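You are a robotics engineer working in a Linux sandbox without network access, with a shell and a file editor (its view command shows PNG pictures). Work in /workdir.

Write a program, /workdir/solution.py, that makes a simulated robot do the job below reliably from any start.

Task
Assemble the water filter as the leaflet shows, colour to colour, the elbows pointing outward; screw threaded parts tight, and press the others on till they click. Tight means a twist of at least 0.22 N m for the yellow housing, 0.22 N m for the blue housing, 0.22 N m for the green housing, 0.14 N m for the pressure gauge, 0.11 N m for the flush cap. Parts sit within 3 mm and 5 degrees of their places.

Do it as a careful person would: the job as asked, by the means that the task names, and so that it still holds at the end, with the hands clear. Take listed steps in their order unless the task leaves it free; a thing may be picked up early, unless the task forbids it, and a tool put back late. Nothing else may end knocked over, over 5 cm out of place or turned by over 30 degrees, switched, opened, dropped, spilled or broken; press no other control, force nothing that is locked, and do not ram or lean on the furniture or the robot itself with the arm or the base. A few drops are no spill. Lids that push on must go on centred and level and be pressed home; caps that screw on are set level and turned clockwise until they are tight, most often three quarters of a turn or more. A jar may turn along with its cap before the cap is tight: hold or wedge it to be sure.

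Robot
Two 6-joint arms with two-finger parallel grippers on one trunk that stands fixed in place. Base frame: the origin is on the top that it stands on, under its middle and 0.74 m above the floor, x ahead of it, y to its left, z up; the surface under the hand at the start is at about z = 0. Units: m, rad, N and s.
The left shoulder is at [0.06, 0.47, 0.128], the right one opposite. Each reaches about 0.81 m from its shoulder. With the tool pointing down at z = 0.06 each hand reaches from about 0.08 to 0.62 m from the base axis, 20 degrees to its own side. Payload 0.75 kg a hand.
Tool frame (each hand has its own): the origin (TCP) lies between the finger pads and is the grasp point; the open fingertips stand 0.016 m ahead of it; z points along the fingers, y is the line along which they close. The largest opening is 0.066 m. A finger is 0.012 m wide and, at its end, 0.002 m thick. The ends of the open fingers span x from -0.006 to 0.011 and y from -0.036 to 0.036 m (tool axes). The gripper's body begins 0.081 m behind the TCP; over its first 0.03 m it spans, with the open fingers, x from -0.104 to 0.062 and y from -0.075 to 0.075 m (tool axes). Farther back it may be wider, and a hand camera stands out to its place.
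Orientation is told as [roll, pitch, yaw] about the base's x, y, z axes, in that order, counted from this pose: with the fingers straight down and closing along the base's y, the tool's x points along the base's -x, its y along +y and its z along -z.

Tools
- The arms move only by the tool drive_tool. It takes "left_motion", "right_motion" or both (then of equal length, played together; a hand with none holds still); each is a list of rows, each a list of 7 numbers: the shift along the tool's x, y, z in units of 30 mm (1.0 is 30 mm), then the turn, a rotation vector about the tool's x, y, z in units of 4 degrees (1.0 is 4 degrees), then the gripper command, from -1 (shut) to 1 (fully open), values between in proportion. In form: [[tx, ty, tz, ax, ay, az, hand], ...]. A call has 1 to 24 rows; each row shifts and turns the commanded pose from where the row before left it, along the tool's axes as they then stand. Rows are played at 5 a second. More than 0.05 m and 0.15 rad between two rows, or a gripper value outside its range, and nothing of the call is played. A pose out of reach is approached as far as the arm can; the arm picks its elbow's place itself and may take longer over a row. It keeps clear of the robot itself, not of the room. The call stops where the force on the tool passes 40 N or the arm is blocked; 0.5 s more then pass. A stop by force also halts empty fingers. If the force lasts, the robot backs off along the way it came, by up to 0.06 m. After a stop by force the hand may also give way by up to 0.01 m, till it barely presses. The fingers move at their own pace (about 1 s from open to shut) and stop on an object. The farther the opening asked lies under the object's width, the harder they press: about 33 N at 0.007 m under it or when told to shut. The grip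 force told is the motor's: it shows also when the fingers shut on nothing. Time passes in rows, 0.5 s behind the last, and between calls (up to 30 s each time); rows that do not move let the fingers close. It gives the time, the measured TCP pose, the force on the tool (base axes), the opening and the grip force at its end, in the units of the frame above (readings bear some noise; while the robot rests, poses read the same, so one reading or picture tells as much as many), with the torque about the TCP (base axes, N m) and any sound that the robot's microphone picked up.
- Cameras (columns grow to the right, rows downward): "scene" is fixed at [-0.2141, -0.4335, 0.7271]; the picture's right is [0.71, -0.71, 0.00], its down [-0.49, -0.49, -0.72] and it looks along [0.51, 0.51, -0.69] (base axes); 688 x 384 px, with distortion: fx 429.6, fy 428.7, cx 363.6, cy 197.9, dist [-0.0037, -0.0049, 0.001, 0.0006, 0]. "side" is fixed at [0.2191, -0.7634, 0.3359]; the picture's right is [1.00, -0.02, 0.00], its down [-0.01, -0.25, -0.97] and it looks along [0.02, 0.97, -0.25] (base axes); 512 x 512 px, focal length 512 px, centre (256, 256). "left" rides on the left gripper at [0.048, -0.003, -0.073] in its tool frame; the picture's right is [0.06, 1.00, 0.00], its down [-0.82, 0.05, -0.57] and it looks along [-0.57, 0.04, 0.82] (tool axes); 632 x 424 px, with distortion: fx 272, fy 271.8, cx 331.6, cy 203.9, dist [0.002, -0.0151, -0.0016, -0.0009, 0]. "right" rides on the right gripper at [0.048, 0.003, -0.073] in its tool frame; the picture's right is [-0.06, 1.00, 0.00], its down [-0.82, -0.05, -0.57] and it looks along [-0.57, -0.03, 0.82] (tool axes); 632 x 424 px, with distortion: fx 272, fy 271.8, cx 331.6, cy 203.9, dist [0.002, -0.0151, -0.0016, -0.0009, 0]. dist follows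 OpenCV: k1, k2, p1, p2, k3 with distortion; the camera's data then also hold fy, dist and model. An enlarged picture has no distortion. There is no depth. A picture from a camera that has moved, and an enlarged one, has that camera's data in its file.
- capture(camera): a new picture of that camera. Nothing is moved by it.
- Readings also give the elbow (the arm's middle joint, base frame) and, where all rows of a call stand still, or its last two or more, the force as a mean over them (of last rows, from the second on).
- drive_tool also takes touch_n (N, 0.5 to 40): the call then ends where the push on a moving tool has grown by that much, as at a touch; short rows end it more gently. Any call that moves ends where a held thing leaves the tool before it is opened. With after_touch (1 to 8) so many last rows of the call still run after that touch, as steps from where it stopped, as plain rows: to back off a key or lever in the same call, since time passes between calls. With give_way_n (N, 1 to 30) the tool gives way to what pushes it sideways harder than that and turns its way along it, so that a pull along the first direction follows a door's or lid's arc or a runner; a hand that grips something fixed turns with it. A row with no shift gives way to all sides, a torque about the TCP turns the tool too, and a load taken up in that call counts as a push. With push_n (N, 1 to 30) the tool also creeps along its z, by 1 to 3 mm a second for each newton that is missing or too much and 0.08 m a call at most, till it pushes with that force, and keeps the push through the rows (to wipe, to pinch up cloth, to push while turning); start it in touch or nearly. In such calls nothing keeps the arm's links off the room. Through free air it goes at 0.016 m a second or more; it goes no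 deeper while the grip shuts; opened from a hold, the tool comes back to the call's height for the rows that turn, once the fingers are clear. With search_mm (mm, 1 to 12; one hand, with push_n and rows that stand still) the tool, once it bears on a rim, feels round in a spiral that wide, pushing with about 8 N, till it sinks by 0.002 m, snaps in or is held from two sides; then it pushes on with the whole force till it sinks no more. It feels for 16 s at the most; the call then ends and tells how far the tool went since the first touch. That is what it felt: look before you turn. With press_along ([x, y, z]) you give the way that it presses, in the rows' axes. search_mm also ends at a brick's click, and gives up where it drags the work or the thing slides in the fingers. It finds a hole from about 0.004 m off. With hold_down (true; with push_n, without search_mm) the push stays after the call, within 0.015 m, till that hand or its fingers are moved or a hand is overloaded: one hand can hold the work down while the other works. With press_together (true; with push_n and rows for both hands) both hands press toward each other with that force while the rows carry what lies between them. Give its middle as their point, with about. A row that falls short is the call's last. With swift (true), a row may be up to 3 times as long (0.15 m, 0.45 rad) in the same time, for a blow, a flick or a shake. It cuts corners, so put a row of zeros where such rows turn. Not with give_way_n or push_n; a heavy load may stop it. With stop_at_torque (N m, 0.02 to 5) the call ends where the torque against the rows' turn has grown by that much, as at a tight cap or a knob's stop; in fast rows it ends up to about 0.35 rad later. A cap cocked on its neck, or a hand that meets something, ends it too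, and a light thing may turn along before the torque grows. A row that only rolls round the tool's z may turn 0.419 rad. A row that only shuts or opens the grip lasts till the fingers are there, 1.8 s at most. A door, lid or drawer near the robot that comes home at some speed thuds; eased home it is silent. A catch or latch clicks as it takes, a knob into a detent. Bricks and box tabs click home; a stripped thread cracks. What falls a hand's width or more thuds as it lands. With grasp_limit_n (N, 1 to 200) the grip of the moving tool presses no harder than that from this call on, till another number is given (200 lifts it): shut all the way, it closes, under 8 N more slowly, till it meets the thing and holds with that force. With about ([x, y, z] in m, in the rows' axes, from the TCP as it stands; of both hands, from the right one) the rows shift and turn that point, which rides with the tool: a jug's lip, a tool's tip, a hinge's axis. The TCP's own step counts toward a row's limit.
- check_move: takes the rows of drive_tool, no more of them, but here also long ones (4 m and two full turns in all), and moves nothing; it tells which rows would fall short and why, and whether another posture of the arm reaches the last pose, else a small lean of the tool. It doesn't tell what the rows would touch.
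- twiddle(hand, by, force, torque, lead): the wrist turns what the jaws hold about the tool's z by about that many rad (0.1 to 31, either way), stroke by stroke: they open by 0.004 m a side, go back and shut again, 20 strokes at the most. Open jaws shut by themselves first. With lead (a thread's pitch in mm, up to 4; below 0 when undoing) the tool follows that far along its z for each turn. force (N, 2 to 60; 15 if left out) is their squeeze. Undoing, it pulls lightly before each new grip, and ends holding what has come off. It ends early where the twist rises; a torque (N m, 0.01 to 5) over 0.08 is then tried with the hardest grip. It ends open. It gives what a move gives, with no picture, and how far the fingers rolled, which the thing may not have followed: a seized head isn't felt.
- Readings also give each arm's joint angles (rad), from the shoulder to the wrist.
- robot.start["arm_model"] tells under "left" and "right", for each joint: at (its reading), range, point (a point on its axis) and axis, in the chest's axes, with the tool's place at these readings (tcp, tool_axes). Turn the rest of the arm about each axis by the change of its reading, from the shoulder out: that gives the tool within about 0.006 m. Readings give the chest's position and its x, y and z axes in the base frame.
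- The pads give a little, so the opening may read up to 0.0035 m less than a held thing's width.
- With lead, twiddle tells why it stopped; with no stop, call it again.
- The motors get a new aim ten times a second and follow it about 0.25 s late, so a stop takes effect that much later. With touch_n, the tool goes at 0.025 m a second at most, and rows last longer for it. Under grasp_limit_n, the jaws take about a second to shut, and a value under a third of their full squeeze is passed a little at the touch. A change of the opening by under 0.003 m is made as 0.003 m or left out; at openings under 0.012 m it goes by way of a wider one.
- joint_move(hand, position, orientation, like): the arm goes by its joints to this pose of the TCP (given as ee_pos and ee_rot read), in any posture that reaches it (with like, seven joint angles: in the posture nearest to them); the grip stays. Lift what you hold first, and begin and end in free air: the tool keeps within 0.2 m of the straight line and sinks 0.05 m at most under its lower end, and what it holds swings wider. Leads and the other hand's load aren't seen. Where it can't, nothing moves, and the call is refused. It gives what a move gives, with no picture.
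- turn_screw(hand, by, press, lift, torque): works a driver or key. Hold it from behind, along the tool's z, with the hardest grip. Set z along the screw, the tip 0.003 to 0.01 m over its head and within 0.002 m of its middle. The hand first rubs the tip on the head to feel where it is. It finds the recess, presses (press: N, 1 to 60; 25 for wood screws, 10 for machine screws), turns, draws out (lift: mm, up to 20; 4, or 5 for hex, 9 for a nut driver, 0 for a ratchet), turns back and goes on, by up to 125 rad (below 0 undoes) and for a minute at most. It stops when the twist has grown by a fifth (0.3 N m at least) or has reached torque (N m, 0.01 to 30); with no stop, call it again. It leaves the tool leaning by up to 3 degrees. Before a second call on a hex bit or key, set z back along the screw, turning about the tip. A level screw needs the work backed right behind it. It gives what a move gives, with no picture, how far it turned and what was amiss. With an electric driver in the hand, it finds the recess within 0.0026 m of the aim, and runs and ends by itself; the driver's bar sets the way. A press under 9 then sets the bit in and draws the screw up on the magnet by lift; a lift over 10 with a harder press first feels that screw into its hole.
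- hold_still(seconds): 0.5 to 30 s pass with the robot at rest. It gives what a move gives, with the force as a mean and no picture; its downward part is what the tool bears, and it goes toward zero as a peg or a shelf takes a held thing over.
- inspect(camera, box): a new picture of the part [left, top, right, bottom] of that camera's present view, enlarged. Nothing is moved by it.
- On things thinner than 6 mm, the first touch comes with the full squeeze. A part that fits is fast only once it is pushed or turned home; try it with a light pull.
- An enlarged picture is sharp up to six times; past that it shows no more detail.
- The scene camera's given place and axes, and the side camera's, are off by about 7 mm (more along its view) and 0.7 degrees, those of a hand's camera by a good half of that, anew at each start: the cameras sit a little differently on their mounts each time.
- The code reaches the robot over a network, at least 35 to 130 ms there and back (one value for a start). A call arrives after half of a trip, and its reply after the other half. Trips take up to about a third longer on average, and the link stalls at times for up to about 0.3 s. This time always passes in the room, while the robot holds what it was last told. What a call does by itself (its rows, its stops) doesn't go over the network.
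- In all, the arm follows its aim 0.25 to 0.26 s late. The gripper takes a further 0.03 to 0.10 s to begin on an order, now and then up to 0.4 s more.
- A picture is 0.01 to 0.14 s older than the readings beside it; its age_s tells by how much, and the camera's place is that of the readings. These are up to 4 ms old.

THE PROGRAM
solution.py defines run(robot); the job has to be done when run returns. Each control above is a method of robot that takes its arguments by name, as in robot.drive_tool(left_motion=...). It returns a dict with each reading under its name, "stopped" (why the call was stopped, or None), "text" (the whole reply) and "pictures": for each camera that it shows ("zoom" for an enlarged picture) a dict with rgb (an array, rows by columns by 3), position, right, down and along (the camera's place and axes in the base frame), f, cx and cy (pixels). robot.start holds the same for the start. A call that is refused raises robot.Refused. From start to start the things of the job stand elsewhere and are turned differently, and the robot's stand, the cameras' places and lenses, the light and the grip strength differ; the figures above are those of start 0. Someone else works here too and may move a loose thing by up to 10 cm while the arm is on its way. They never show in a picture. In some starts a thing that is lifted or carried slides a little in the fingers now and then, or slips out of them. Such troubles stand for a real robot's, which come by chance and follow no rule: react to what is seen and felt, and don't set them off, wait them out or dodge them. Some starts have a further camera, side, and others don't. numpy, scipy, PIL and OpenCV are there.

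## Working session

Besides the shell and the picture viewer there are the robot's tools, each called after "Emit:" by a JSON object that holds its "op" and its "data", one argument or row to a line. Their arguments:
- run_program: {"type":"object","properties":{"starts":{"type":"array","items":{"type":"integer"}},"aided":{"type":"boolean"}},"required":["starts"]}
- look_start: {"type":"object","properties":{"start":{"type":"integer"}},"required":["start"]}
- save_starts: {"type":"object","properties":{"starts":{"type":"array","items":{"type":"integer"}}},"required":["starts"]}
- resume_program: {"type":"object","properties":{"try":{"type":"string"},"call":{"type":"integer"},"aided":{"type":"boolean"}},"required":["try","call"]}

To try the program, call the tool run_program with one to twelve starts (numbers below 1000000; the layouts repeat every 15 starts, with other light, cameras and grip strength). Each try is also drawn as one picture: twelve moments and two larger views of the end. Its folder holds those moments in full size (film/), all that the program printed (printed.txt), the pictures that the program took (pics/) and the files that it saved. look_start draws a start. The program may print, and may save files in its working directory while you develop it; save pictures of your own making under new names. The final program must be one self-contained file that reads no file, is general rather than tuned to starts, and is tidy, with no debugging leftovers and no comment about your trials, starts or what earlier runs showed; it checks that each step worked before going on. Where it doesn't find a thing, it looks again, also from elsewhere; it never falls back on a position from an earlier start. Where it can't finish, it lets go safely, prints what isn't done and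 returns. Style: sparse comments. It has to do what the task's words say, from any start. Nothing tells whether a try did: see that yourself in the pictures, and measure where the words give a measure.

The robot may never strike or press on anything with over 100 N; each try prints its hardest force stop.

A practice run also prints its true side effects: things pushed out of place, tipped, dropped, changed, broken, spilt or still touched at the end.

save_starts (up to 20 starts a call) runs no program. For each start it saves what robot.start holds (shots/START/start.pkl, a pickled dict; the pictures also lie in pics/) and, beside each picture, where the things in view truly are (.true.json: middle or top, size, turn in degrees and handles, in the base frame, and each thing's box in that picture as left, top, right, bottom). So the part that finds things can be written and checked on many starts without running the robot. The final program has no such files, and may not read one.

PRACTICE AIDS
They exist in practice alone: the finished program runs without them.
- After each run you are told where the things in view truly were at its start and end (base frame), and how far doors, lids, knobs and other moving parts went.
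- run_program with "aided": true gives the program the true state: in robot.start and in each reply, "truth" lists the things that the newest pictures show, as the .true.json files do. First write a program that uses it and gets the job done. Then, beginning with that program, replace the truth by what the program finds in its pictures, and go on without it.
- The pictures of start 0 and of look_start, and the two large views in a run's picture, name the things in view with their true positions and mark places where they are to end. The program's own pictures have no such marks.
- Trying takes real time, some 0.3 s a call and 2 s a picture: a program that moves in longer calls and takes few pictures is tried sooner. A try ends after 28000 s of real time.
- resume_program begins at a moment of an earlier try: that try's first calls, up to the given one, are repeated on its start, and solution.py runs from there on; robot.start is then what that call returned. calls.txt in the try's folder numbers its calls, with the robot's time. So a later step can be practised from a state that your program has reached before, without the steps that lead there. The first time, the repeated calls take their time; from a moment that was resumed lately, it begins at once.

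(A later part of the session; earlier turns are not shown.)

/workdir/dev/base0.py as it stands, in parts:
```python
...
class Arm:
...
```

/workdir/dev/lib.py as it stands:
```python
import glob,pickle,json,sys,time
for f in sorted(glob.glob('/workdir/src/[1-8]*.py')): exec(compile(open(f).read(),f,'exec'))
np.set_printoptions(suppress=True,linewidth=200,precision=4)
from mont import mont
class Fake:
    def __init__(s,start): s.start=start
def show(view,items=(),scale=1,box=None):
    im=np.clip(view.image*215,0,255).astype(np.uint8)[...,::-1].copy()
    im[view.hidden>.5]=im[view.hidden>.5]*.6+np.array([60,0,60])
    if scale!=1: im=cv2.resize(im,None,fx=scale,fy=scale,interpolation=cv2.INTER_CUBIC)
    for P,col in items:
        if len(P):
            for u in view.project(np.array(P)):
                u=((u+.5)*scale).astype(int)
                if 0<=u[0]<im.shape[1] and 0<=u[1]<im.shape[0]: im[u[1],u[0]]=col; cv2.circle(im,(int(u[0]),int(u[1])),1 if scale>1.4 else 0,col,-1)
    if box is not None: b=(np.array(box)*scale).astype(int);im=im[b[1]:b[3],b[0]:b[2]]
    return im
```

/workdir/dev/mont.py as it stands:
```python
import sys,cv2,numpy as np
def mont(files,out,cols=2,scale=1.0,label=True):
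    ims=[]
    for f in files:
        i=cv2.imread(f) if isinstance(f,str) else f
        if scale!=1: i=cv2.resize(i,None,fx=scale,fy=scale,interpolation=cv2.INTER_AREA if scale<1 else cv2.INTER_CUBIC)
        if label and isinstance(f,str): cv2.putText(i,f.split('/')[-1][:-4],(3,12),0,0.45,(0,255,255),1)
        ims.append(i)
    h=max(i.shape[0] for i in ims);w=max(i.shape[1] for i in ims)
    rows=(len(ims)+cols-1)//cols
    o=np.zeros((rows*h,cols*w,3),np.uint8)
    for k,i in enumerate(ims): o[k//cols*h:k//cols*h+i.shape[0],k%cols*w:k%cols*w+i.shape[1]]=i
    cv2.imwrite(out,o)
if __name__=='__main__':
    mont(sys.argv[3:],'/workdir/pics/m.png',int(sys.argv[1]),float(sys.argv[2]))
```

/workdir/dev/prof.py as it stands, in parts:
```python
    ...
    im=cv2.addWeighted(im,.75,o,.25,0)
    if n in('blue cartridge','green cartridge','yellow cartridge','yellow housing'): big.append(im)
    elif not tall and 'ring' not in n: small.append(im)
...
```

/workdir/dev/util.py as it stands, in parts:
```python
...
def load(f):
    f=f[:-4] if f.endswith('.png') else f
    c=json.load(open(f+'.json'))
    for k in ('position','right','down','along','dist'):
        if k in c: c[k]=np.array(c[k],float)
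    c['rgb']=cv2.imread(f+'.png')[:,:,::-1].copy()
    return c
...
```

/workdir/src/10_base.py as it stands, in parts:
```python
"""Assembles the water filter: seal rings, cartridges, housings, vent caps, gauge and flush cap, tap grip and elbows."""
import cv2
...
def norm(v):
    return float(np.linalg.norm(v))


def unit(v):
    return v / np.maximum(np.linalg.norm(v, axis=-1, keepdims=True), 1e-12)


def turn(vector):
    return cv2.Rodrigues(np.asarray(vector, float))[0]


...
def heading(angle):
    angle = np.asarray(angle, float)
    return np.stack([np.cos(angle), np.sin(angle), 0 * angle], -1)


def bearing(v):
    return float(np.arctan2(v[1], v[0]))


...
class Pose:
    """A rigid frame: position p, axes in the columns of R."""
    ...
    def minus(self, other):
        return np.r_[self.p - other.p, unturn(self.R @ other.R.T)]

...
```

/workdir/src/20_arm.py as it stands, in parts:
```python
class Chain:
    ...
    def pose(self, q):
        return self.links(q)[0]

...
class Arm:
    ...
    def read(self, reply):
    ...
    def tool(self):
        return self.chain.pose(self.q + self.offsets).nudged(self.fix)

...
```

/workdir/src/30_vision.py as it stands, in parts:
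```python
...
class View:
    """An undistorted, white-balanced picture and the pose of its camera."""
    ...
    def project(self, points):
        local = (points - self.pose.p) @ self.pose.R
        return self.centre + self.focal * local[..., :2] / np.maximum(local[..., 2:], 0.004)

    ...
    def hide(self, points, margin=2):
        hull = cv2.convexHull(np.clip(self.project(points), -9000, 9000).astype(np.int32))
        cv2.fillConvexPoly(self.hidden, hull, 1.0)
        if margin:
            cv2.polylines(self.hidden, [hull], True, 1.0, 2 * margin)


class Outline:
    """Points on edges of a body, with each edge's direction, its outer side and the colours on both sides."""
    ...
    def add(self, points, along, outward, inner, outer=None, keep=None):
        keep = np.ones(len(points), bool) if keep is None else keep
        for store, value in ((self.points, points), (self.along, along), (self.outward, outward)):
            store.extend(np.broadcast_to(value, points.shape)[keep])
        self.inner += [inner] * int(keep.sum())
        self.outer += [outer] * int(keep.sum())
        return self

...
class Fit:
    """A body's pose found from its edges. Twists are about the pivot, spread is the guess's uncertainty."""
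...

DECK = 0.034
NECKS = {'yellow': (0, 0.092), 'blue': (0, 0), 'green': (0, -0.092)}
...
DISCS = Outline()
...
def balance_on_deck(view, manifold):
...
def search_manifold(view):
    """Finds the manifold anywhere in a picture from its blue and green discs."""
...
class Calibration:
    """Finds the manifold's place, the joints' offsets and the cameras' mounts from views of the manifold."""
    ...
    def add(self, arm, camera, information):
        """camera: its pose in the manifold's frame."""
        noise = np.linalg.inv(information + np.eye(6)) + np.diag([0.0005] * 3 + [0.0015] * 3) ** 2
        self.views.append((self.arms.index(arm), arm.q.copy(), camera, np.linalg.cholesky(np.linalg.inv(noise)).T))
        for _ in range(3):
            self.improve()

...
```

```bash
cd /workdir/src; sed -i 's/^DECK = 0.034/DECK = 0.036/' 30_vision.py; cat > 40_parts.py <<'E'


class Lathe:
    """A turned piece: (radius, height) corners in mm from foot to top, each with the colour of the face after it."""

    def __init__(self, corners, pose=Pose()):
        self.corners = np.array([c[:2] for c in corners]) / 1000
        self.colours, self.pose = [c[2] for c in corners], pose
        self.faces = unit(np.diff(self.corners, axis=0))
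        self.normals = self.faces[:, ::-1] * [1, -1]

    def contains(self, points):
        local = self.pose.inv(points)
        radius, inside = np.hypot(local[..., 0], local[..., 1]), np.zeros(points.shape[:-1], bool)
        for (r0, z0), (r1, z1), colour in zip(self.corners, self.corners[1:], self.colours):
            if z1 > z0 and colour != 'clear':
                inside |= (local[..., 2] > z0) & (local[..., 2] <= z1) & (radius < r0 + (r1 - r0) * (local[..., 2] - z0) / (z1 - z0) - 3e-4)
        return inside & (local[..., 2] > self.corners[0, 1] + 3e-4) & (local[..., 2] < self.corners[-1, 1] - 3e-4)

    def edges(self, eye):
        eye, R = self.pose.inv(eye), self.pose.R.T
        usable = [c not in (None, 'clear') for c in self.colours]
        for i, (r, z) in enumerate(self.corners[1:-1]):
            count = int(np.clip(r * 4000, 20, 72))
            out = heading(np.arange(count) * 2 * np.pi / count)
            points = r * out + Z * z
            normals = [n[0] * out + n[1] * Z for n in self.normals[i:i + 2]]
            seen = [((eye - points) * n).sum(1) > 0 for n in normals]
            convex = self.faces[i + 1] @ self.normals[i] < -0.1
            for k in (0, 1):
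                if usable[i + k]:
                    face = self.faces[i + k] * (1 - 2 * k)
                    other = self.colours[i + 1 - k]
                    rim = seen[k] & (~seen[1 - k] & convex | seen[1 - k] & (other != self.colours[i + k]) & (k == 0 or not usable[i]))
                    yield self.pose(points[rim]), np.cross(Z, out[rim]) @ R, (face[0] * out[rim] + face[1] * Z) @ R, self.colours[i + k]
        for i, (nr, nz) in enumerate(self.normals):
            (r, z), length = self.corners[i], norm(self.corners[i + 1] - self.corners[i])
            cosine = (nr * r + nz * (z - eye[2])) / (nr * np.hypot(*eye[:2]) + 1e-12)
            if usable[i] and abs(cosine) < 1 and length > 0.0035:
                for out in heading(bearing(eye) + np.arccos(cosine) * np.array([1, -1])):
                    face = self.faces[i, 0] * out + self.faces[i, 1] * Z
                    points = r * out + Z * z + np.arange(0.001, length - 0.0005, 0.0015)[:, None] * face
                    yield self.pose(points), np.tile(face @ R, (len(points), 1)), np.tile((nr * out + nz * Z) @ R, (len(points), 1)), self.colours[i]


class Torus:
    def __init__(self, radius, tube, colour):
        self.radius, self.tube, self.colour = radius, tube, colour

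    def contains(self, points):
        return np.zeros(points.shape[:-1], bool)

    def edges(self, eye):
        out = heading(np.arange(72) * np.pi / 36)
        core, along = self.radius * out + Z * self.tube, np.cross(Z, out)
        for side in (1, -1):
            outward = side * unit(np.cross(along, eye - core))
            yield core + self.tube * outward, along, outward, self.colour


class Block:
    """A box with rounded edges."""

    def __init__(self, centre, half, rounding, colour):
        self.centre, self.half, self.rounding, self.colour = np.array(centre), np.array(half), rounding, colour

    def contains(self, points):
        return np.linalg.norm(np.maximum(np.abs(points - self.centre) - self.half + self.rounding, 0), axis=-1) < self.rounding - 3e-4

    def edges(self, eye):
        core, axes = self.half - self.rounding, np.eye(3)
        for i in range(3):
            for a, b in ((a * axes[i - 1], b * axes[i - 2]) for a in (1, -1) for b in (1, -1)):
                corner = self.centre + (a + b) * core
                outward = unit(np.cross(axes[i], eye - corner))
                outward *= np.sign(outward @ (a + b))
                if min(outward @ a, outward @ b) > 0:
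                    points = corner + self.rounding * outward + np.arange(-core[i], core[i], 0.0012)[:, None] * axes[i]
                    yield points, np.tile(axes[i], (len(points), 1)), np.tile(outward, (len(points), 1)), self.colour


class Shape:
    """A part's looks. Its origin is the middle of its foot; a spout or blade lies along x."""

    def __init__(self, pieces, colour, radius, height, top, period=0):
        self.pieces, self.colour, self.radius, self.height, self.top, self.period = pieces, colour, radius, height, top, period

    def __call__(self, eye):
        outline = Outline()
        for piece in self.pieces:
            for points, along, outward, colour in piece.edges(eye):
                if len(points):
                    ray = points[:, None] + np.r_[1:12, 12:110:4][:, None] / 1000 * unit(eye - points)[:, None]
                    covered = np.any([other.contains(ray).any(1) for other in self.pieces], axis=0)
                    outline.add(points, along, outward, colour, keep=~covered)
        return outline


def cartridge(c):
    return Shape([Lathe([(0, 0, c), (15.8, 0, c), (15.8, 20, None), (15.8, 39, c), (15.8, 69, None), (15.8, 86, c),
                         (15.8, 97, c), (13, 100, c), (0, 100, c)])], c, 0.016, 0.1, (0.015, 0.099))


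def housing(c):
    return Shape([Lathe([(0, 0, c), (27, 0, c), (27, 22, 'clear'), (26.5, 100, c), (26.5, 113, c), (23.5, 116, c), (0, 116, c)]),
                  Lathe([(0, 116, None), (4, 116, 'white'), (4, 125, 'white'), (3, 126, 'white'), (0, 126, None)])],
                 c, 0.027, 0.126, (0.025, 0.115))


def elbow(c):
    spout = Lathe([(0, 9, c), (7.3, 9, c), (7.3, 21, None), (6.5, 21, 'white'), (6.5, 24, 'white'), (0, 24, None)],
                  Pose(Z * 0.027, turn(Y * np.pi / 2)))
    body = Lathe([(0, 0, c), (12, 0, c), (12, 16, c), (10.5, 16, c), (10.5, 34.5, c), (8, 37, c), (0, 37, c)])
    return Shape([body, spout], c, 0.012, 0.037, (0.009, 0.036), 2 * np.pi)


def knob(c, radius, height, bevel):
    corners = [(0, 0), (radius, 0), (radius, height - bevel), (radius - bevel, height), (0, height)]
    return Shape([Lathe([(*corner, c) for corner in corners])], c, radius / 1000, height / 1000, (radius / 1000 - 0.001, height / 1000 - 0.001))


SHAPES = {'seal ring': Shape([Torus(0.0255, 0.002, 'black')], 'black', 0.0275, 0.004, (0.0255, 0.002)),
          'vent cap': knob('red', 8.8, 17, 2), 'flush cap': knob('grey', 12, 20, 2),
          'pressure gauge': Shape([Lathe([(0, 0, None), (12, 0, None), (12, 15, None), (20, 15, None), (20, 32, None), (18, 32, 'white'), (0, 32, None)])],
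                                  'white', 0.02, 0.032, (0.017, 0.032)),
          'tap grip': Shape([Lathe([(0, 0, 'black'), (12, 0, 'black'), (12, 17, 'black'), (0, 17, None)]),
                             Block((0, 0, 0.0235), (0.02, 0.005, 0.0065), 0.002, 'black')], 'black', 0.012, 0.03, (0.008, 0.022), np.pi),
          'orange elbow': elbow('orange'), 'teal elbow': elbow('teal')}
for _colour in NECKS:
    SHAPES[_colour + ' cartridge'], SHAPES[_colour + ' housing'] = cartridge(_colour), housing(_colour)


def finger_points(opening):
    """Corners of both fingers in the tool's frame."""
    sections = [(0.0065, 0, 0.003, TIP + 0.0005), (0.018, 0.002, 0.017, -0.014), (0.03, 0.004, 0.026, -0.046), (0.025, 0.004, 0.028, -0.075)]
    one = np.array([(s * half, opening / 2 + y, z) for half, *ys, z in sections for y in ys for s in (1, -1)])
    return one, one * [1, -1, 1]
E
cd /workdir/dev; cat > ds.py <<'E'
from lib import *
def truth(st):
    th={}
    for f in glob.glob(f'/workdir/shots/{st}/pics/*.true.json'):
        for t in json.load(open(f))['things']: th[(t['name'],tuple(t['centre']))]=t
    return list(th.values())
def tpose(t):
    y=np.radians(t['yaw'])+{'orange elbow':np.pi,'tap grip':np.pi/2}.get(t['name'],0)
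    return Pose([*t['centre'][:2],t['foot_top_z'][0]],turn(Z*y))
def calviews(st):
    D=pickle.load(open(f'/workdir/runs/005_start{st}/cal.pkl','rb'));rb=Fake(D['start'])
    A={s:Arm(rb,s) for s in SIDES}
    for s,a in A.items(): a.mount=a.told.inv@View(rb.start['pictures'][s]).pose
    cal=Calibration(A.values());V=[]
    for n,i in enumerate([i+k for i in range(26) for k in (0,26)]):
        l=D['log'][i];a=A[l['h']];a.read(l['r']);v=View(l['pic']);v.pose=a.tool@a.mount
        m=search_manifold(v) if n<4 else cal.manifold
        if cal.manifold is None: cal.manifold=Pose(m.p*[1,1,0],turn(Z*bearing(m.R[:,0])))
        balance_on_deck(v,m);f=Fit(v,lambda e:DISCS,m,[.01]*3+[.05]*3,(10,5,2,2),v.pose.p)
        v.rel=f.pose.inv@v.pose;v.arm=a;cal.add(a,v.rel,f.information);V.append(v)
    for v in V:
        v.pose=cal.manifold@v.rel;v.tool=v.pose@v.arm.mount.inv
        for P in finger_points(.066): v.hide(v.tool(P))
    return cal,V
E
cat > tv2.py <<'E'
from ds import *
ims=[]
for st in (1,3,8):
    cal,V=calviews(st);print(st,cal.manifold.p)
    for t in truth(st):
        sh=SHAPES[t['name']];g=tpose(t);R=[]
        for v in V:
            u=v.project(g((0,0,sh.height/2)))
            if not(20<u[0]<610 and 20<u[1]<400) or norm(g.p-v.pose.p)>.36: continue
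            f=Fit(v,sh,g,[.004,.004,.004,1e-4,1e-4,.1 if sh.period else 1e-4],(6,3,2))
            if f.count>20 and f.share>.4: R.append(np.r_[f.pose.minus(g)[[0,1,2,5]]*[1e3,1e3,1e3,57.3],f.share,f.count])
        if R: print('  %-17s'%t['name'],len(R),np.median(R,0).round(1),np.std(R,0)[:4].round(1))
    if st==3:
        for i in (0,4,14,7):
            v=V[i];ims.append(show(v,[(tpose(t)(np.array(SHAPES[t['name']](tpose(t).inv(v.pose.p)).points)),(255,0,255)) for t in truth(st)]))
mont(ims,'/workdir/pics/m.png',2)
E
time python3 tv2.py
```

```text
1 [ 0.3134  0.0406 -0.0001]
  seal ring         28 [-0.4  0.7  1.6  0.   0.5 69. ] [1.5 1.  1.7 0. ]
  seal ring         28 [-0.3  1.4  1.5 -0.   0.5 71. ] [0.7 1.1 0.7 0. ]
  seal ring         21 [ 0.5  1.8  1.8 -0.   0.5 69. ] [1.1 0.8 1.5 0. ]
  yellow housing    3 [ 2.3  1.7 -0.2 -0.   0.7 93. ] [0.3 0.4 0.5 0. ]
  vent cap          3 [ 1.9 -0.2 -0.4 -0.   0.9 49. ] [0.2 0.6 0.7 0. ]
  blue housing      7 [ 2.8  1.5 -0.1 -0.   0.7 57. ] [0.5 0.2 0.5 0. ]
  vent cap          2 [ 2.9 -0.9 -1.   0.   1.  52. ] [0.1 0.3 0.1 0. ]
  green cartridge   3 [  1.7   1.8  -2.8   0.    0.7 131. ] [1.4 0.4 1.  0. ]
  green housing     13 [ 3.3  0.2 -0.4  0.   0.6 83. ] [0.5 0.4 0.8 0. ]
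  vent cap          2 [ 3.4 -0.5  2.2  0.   1.  52.5] [0.1 0.  0.2 0. ]
  orange elbow      4 [-3.6  4.  -3.2 -0.   0.9 53.5] [1.1 1.  2.7 1.9]
  teal elbow        3 [ -3.8   4.6  -5.6  -1.9   0.9 102. ] [0.6 0.3 0.6 1.9]
  tap grip          1 [ 0.8 -0.4  0.2  0.   0.5 64. ] [0. 0. 0. 0.]
3 [0.3093 0.0411 0.0015]
  seal ring         30 [-3.3  2.5  2.   0.   0.5 70. ] [1.3 0.9 1.6 0. ]
  seal ring         24 [-2.3  2.4  1.3 -0.   0.6 73.5] [1.  0.4 1.3 0. ]
  seal ring         16 [-1.2  2.6  1.9 -0.   0.5 68.5] [0.9 0.5 1.5 0. ]
  yellow cartridge  3 [ -4.5   2.   -0.4  -0.    0.7 143. ] [1.8 0.7 2.6 0. ]
  yellow housing    1 [ 3.4  1.2 -2.3  0.   0.8 56. ] [0. 0. 0. 0.]
  vent cap          4 [-0.4 -0.1  0.2 -0.   1.  51. ] [0.2 0.4 1.  0. ]
  blue housing      6 [  0.6   1.9   2.    0.    0.6 100. ] [1.5 0.7 1.1 0. ]
  green cartridge   5 [ -2.8   2.5  -0.6   0.    0.7 128. ] [0.6 0.6 1.9 0. ]
  green housing     14 [ 0.8  1.1  1.1  0.   0.6 76. ] [0.8 0.5 1.2 0. ]
  orange elbow      6 [ -5.2   1.3  -2.8   2.4   0.8 108. ] [1.3 2.8 1.9 2.2]
  teal elbow        3 [-7.4  5.9 -3.7 -0.   0.9 52. ] [0.3 0.5 1.  0.7]
  tap grip          6 [-4.1  1.4 -2.3  2.2  0.7 92. ] [0.5 1.6 2.1 1. ]
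  pressure gauge    2 [-4.1 -1.1  2.4  0.   1.  69. ] [0.  0.  0.1 0. ]
8 [ 0.3141  0.0399 -0.0006]
  seal ring         30 [ 0.3 -0.4  0.8  0.   0.5 71. ] [0.7 0.9 0.7 0. ]
  seal ring         25 [ 0.8  0.1  0.9 -0.   0.5 71. ] [0.7 0.7 0.8 0. ]
  seal ring         21 [ 0.1 -0.1  1.2 -0.   0.5 70. ] [0.7 0.6 0.7 0. ]
  yellow housing    1 [ 3.1 -0.9 -3.4  0.   0.8 79. ] [0. 0. 0. 0.]
  vent cap          3 [ 1.9  0.3 -0.2 -0.   0.9 49. ] [0.  0.3 0.7 0. ]
  blue housing      6 [ 2.  -0.5 -0.2  0.   0.5 65.5] [3.8 2.2 4.8 0. ]
  vent cap          3 [ 2.1  0.5 -0.4 -0.   0.8 43. ] [0.1 0.3 0.8 0. ]
  green cartridge   5 [  3.2  -0.4  -2.5   0.    0.8 140. ] [0.4 0.4 0.4 0. ]
  green housing     13 [ 2.  -0.  -0.8  0.   0.7 91. ] [0.8 0.6 1.1 0. ]
  vent cap          4 [ 2.5 -0.5 -1.   0.   0.8 40. ] [0.1 0.7 0.7 0. ]
  orange elbow      8 [-1.9  0.5 -5.   1.4  0.8 95.5] [0.9 0.9 1.1 2. ]
  teal elbow        1 [-0.   4.1 -7.   3.7  0.7 98. ] [0. 0. 0. 0.]
  tap grip          2 [ 1.8  1.5 -4.5  0.5  0.7 97. ] [0.2 0.3 2.4 3.5]
real	0m18.258s
user	0m19.675s
sys	0m0.931s
```

View /workdir/pics/m.png

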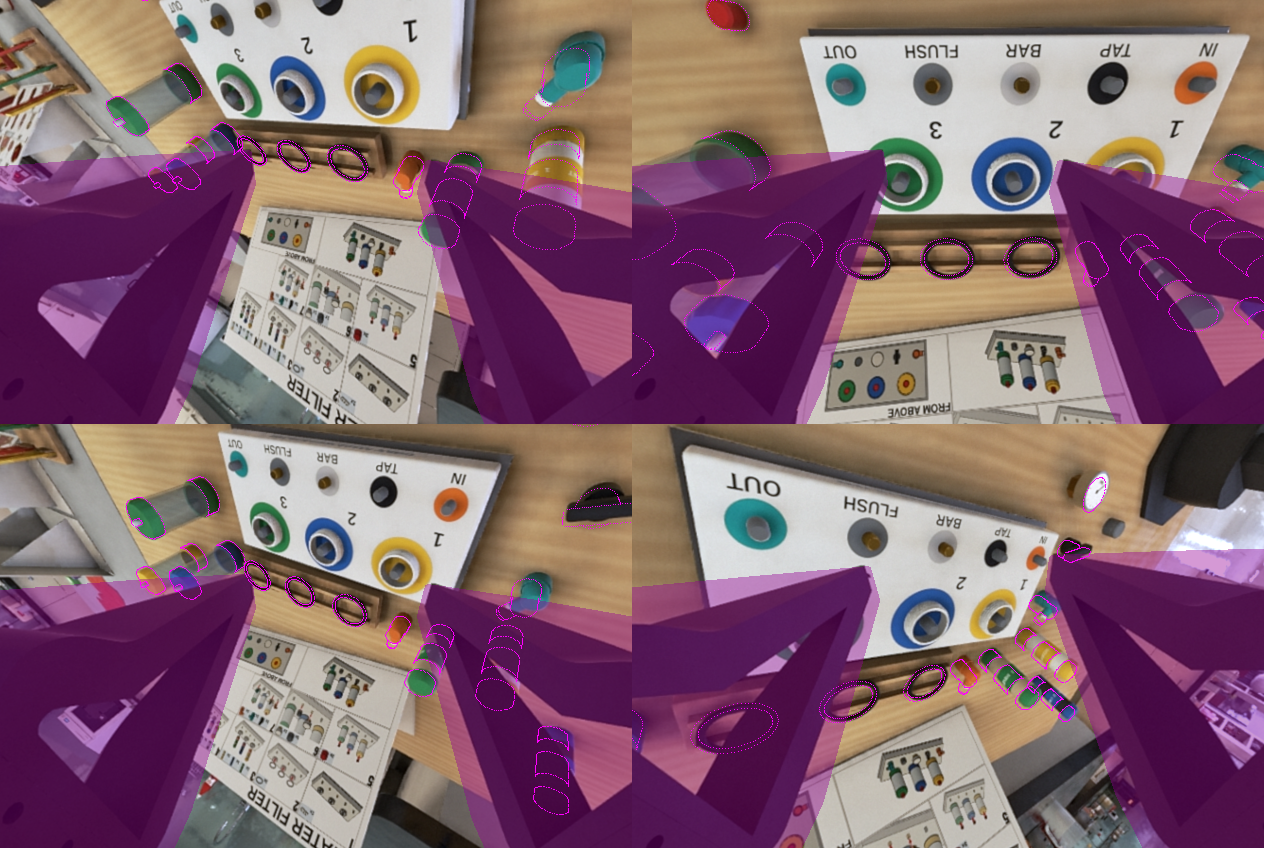

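```bash
cd /workdir; ls; ls src dev runs; cat src/10_base.py src/20_arm.py
```

```text
__pycache__
dev
pics
runs
shots
solution.py
src
start0
dev:
base0.py
cal1.py
cal2.py
cal3.py
cal4.py
col1.py
ds.py
kin0.py
lib.py
mk.sh
mont.py
prof.py
t1.py
trk.pkl
trk0.py
tv1.py
tv2.py
util.py

runs:
002_start1
003_start1
004_start3
005_start1
005_start3
005_start8
006_start1
007_start1
008_start11

src:
10_base.py
20_arm.py
30_vision.py
40_parts.py
"""Assembles the water filter: seal rings, cartridges, housings, vent caps, gauge and flush cap, tap grip and elbows."""
import cv2
import numpy as np
from scipy.spatial.transform import Rotation

X, Y, Z = np.eye(3)
DOWN = np.diag([-1.0, 1.0, -1.0])
SIDES = {'left': 1, 'right': -1}
MAX_OPEN = 0.066
TIP = 0.016


class Trouble(Exception):
    """A step that did not work."""


def norm(v):
    return float(np.linalg.norm(v))


def unit(v):
    return v / np.maximum(np.linalg.norm(v, axis=-1, keepdims=True), 1e-12)


def turn(vector):
    return cv2.Rodrigues(np.asarray(vector, float))[0]


def unturn(matrix):
    return Rotation.from_matrix(matrix).as_rotvec()


def wrap(angle, period=2 * np.pi):
    return (angle + period / 2) % period - period / 2


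def heading(angle):
    angle = np.asarray(angle, float)
    return np.stack([np.cos(angle), np.sin(angle), 0 * angle], -1)


def bearing(v):
    return float(np.arctan2(v[1], v[0]))


def skew(v):
    return np.array([[0, -v[2], v[1]], [v[2], 0, -v[0]], [-v[1], v[0], 0]])


class Pose:
    """A rigid frame: position p, axes in the columns of R."""

    def __init__(self, p=(0, 0, 0), R=np.eye(3)):
        self.p, self.R = np.array(p, float), np.array(R, float)

    def __matmul__(self, other):
        return Pose(self(other.p), self.R @ other.R)

    def __call__(self, points):
        return np.asarray(points, float) @ self.R.T + self.p

    @property
    def inv(self):
        return Pose(-self.R.T @ self.p, self.R.T)

    def moved(self, shift):
        return Pose(self.p + shift, self.R)

    def nudged(self, twist):
        return Pose(self.p + twist[:3], turn(twist[3:]) @ self.R)

    def minus(self, other):
        return np.r_[self.p - other.p, unturn(self.R @ other.R.T)]

    def spun(self, centre, vector):
        spin = turn(vector)
        return Pose(centre + spin @ (self.p - centre), spin @ self.R)


def tool_axes(yaw, lean=0.0):
    """Fingers down, the camera's far side toward yaw; lean swings the fingertips that way."""
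    return turn(Z * yaw) @ turn(-Y * lean) @ DOWN


class Chain:
    """Kinematics of one arm."""
    USED = [0, 1, 3, 4, 5, 6]

    def __init__(self, model, chest):
        self.axes = unit(np.array(model['axis'])[self.USED])
        self.points = np.array(model['point'])[self.USED] + chest
        self.home = np.array(model['at'])[self.USED]
        self.range = np.array(model['range'])[self.USED]
        self.tool = Pose(np.array(model['tcp']) + chest, Rotation.from_matrix(np.array(model['tool_axes']).T).as_matrix())
        self.shoulder = self.points[1]

    def links(self, q):
        R, t, axes, points = np.eye(3), np.zeros(3), [], []
        for axis, point, angle in zip(self.axes, self.points, q - self.home):
            axes.append(R @ axis)
            points.append(R @ point + t)
            R = R @ turn(axis * angle)
            t = points[-1] - R @ point
        return Pose(t, R) @ self.tool, np.array(axes), np.array(points)

    def pose(self, q):
        return self.links(q)[0]

    def jacobian(self, q, point=None):
        tool, axes, points = self.links(q)
        return np.r_[np.cross(axes, (tool.p if point is None else point) - points).T, axes.T]

    def solve(self, goal, q):
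        q = np.array(q, float)
        for _ in range(40):
            tool, axes, points = self.links(q)
            error = goal.minus(tool)
            if np.abs(error).max() < 2e-6:
                return q
            J = np.r_[np.cross(axes, tool.p - points).T, axes.T]
            step = np.linalg.solve(J.T @ J + 1e-6 * np.eye(6), J.T @ error)
            q += step * min(1, 0.4 / np.abs(step).max())
            q[2] = max(q[2], 0.02)
        return q


class Arm:
    """Drives one hand to true poses, allowing for joint offsets, sag and friction."""
    FRICTION = np.array([2.2, 13, 6.5, 2.5, 3, 2.5]) * 1e-3
    STIFFNESS = np.array([43, 265, 227, 10, 37, 10.0])

    def __init__(self, robot, side):
        self.robot, self.side, self.sign = robot, side, SIDES[side]
        self.chain = Chain(robot.start['arm_model'][side], np.array(robot.start['chest position']))
        self.offsets = np.zeros(6)
        self.mount = None
        self.fix = np.zeros(6)
        self.width = MAX_OPEN
        self.read(robot.start)
        self.aim = self.q + self.sag(self.q)

    def read(self, reply):
        self.reply = reply
        angles = np.array(reply[self.side + '_joint angles'])[Chain.USED]
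        self.told = Pose(reply[self.side + '_ee_pos'], Rotation.from_euler('xyz', reply[self.side + '_ee_rot']).as_matrix() @ DOWN)
        J = self.chain.jacobian(angles) * np.array([8, 8, 8, 3, 3, 3])[:, None]
        error = self.told.minus(self.chain.pose(angles)) * [8, 8, 8, 3, 3, 3]
        self.q = angles + np.linalg.solve(J.T @ J + np.eye(6), J.T @ error)
        self.opening = reply[self.side + '_opening']

    @property
    def tool(self):
        return self.chain.pose(self.q + self.offsets).nudged(self.fix)

    @property
    def force(self):
        return np.array(self.reply.get(self.side + '_mean force', self.reply[self.side + '_ft_force']))

    def sag(self, q):
        wrist = self.chain.links(q)[2][5]
        return np.array([0, -0.06 * norm((wrist - self.chain.shoulder)[:2]), 0, 0, 0, 0])

    def joints_for(self, goal, near=None):
        near = self.q if near is None else near
        return self.chain.solve(goal.nudged(-self.fix), near + self.offsets) - self.offsets

    def row(self, shift=(0, 0, 0), spin=(0, 0, 0)):
        grip = np.clip(2 * self.width / MAX_OPEN - 1, -1, 1)
        return [float(v) for v in (*np.divide(shift, 0.03), *np.degrees(spin) / 4, grip)]

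    def drive(self, rows, **options):
        before = self.q
        self.read(self.robot.drive_tool(**{self.side + '_motion': rows}, **options))
        moved = self.q - before
        lead = np.clip(self.aim - self.q - self.sag(self.q), -2 * self.FRICTION, 2 * self.FRICTION)
        sliding = np.clip(np.abs(moved) / 0.02, 0, 0.7)
        self.lead = lead + sliding * (np.sign(moved) * self.FRICTION - lead)
        return self.reply

    def rows_through(self, aims):
        rows, last = [], self.chain.pose(self.aim)
        for aim in aims:
            pose = self.chain.pose(aim)
            step = last.inv @ pose
            rows.append(self.row(step.p, unturn(step.R)))
            last = pose
        return rows

    def follow(self, way, **options):
        """Runs the joints through the given places, each led by its friction and sag."""
        aims, last, lead = [], self.q, self.aim - self.q - self.sag(self.q)
        for q in way:
            step = q - last
            lead = np.where(np.abs(step) > 3e-4, np.sign(step) * self.FRICTION, lead)
            aims.append(q + self.sag(q) + lead)
            last = q
        for i in range(0, len(aims), 24):
            rows = self.rows_through(aims[i:i + 24])
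            self.aim = aims[i:i + 24][-1]
            self.drive(rows, **options)
            if self.reply['stopped']:
                self.aim = self.q + self.sag(self.q)
                return False
        self.aim = self.q + self.sag(self.q) + self.lead
        return True

    def line(self, goal, pace=0.025, start=None, q=None):
        start, q = start or self.tool, self.q if q is None else q
        gap = goal.minus(start)
        count = int(np.ceil(max(1, norm(gap[:3]) / pace, norm(gap[3:]) / 0.11)))
        way = []
        for part in np.linspace(0, 1, count + 1)[1:]:
            q = self.joints_for(start.nudged(gap * part), q)
            way.append(q)
        return way

    def move(self, goal, pace=0.025, **options):
        return self.follow(self.line(goal, pace), **options)

    def settle(self, goal, point=(0, 0, 0), across=0.0007, along=0.002, tries=8):
        """Steps until a point of the tool is where the goal pose has it."""
        for _ in range(tries):
            tool = self.tool
            error = np.r_[goal(point) - tool(point), unturn(goal.R @ tool.R.T)]
            if norm(error[:2]) < across and abs(error[2]) < along and norm(error[3:]) < 0.025:
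                return True
            weights = np.array([1 / across, 1 / across, 1 / along, 50, 50, 50])
            J = self.chain.jacobian(self.q + self.offsets, tool(point)) * weights[:, None]
            free = np.ones(6, bool)
            for _ in range(3):
                step = np.zeros(6)
                A = J[:, free]
                step[free] = np.linalg.solve(A.T @ A + 3e3 * np.eye(free.sum()), A.T @ (error * weights))
                free = np.abs(step) > np.array([0.6, 1.5, 1.2, 2.5, 2.5, 4]) * 1e-3
            self.follow([self.q + step * free])
        return False

    def jaws(self, width, limit=200, wait=2):
        self.width = width
        self.read(self.robot.drive_tool(**{self.side + '_motion': [self.row()] * wait}, grasp_limit_n=limit))
        return self.opening
```

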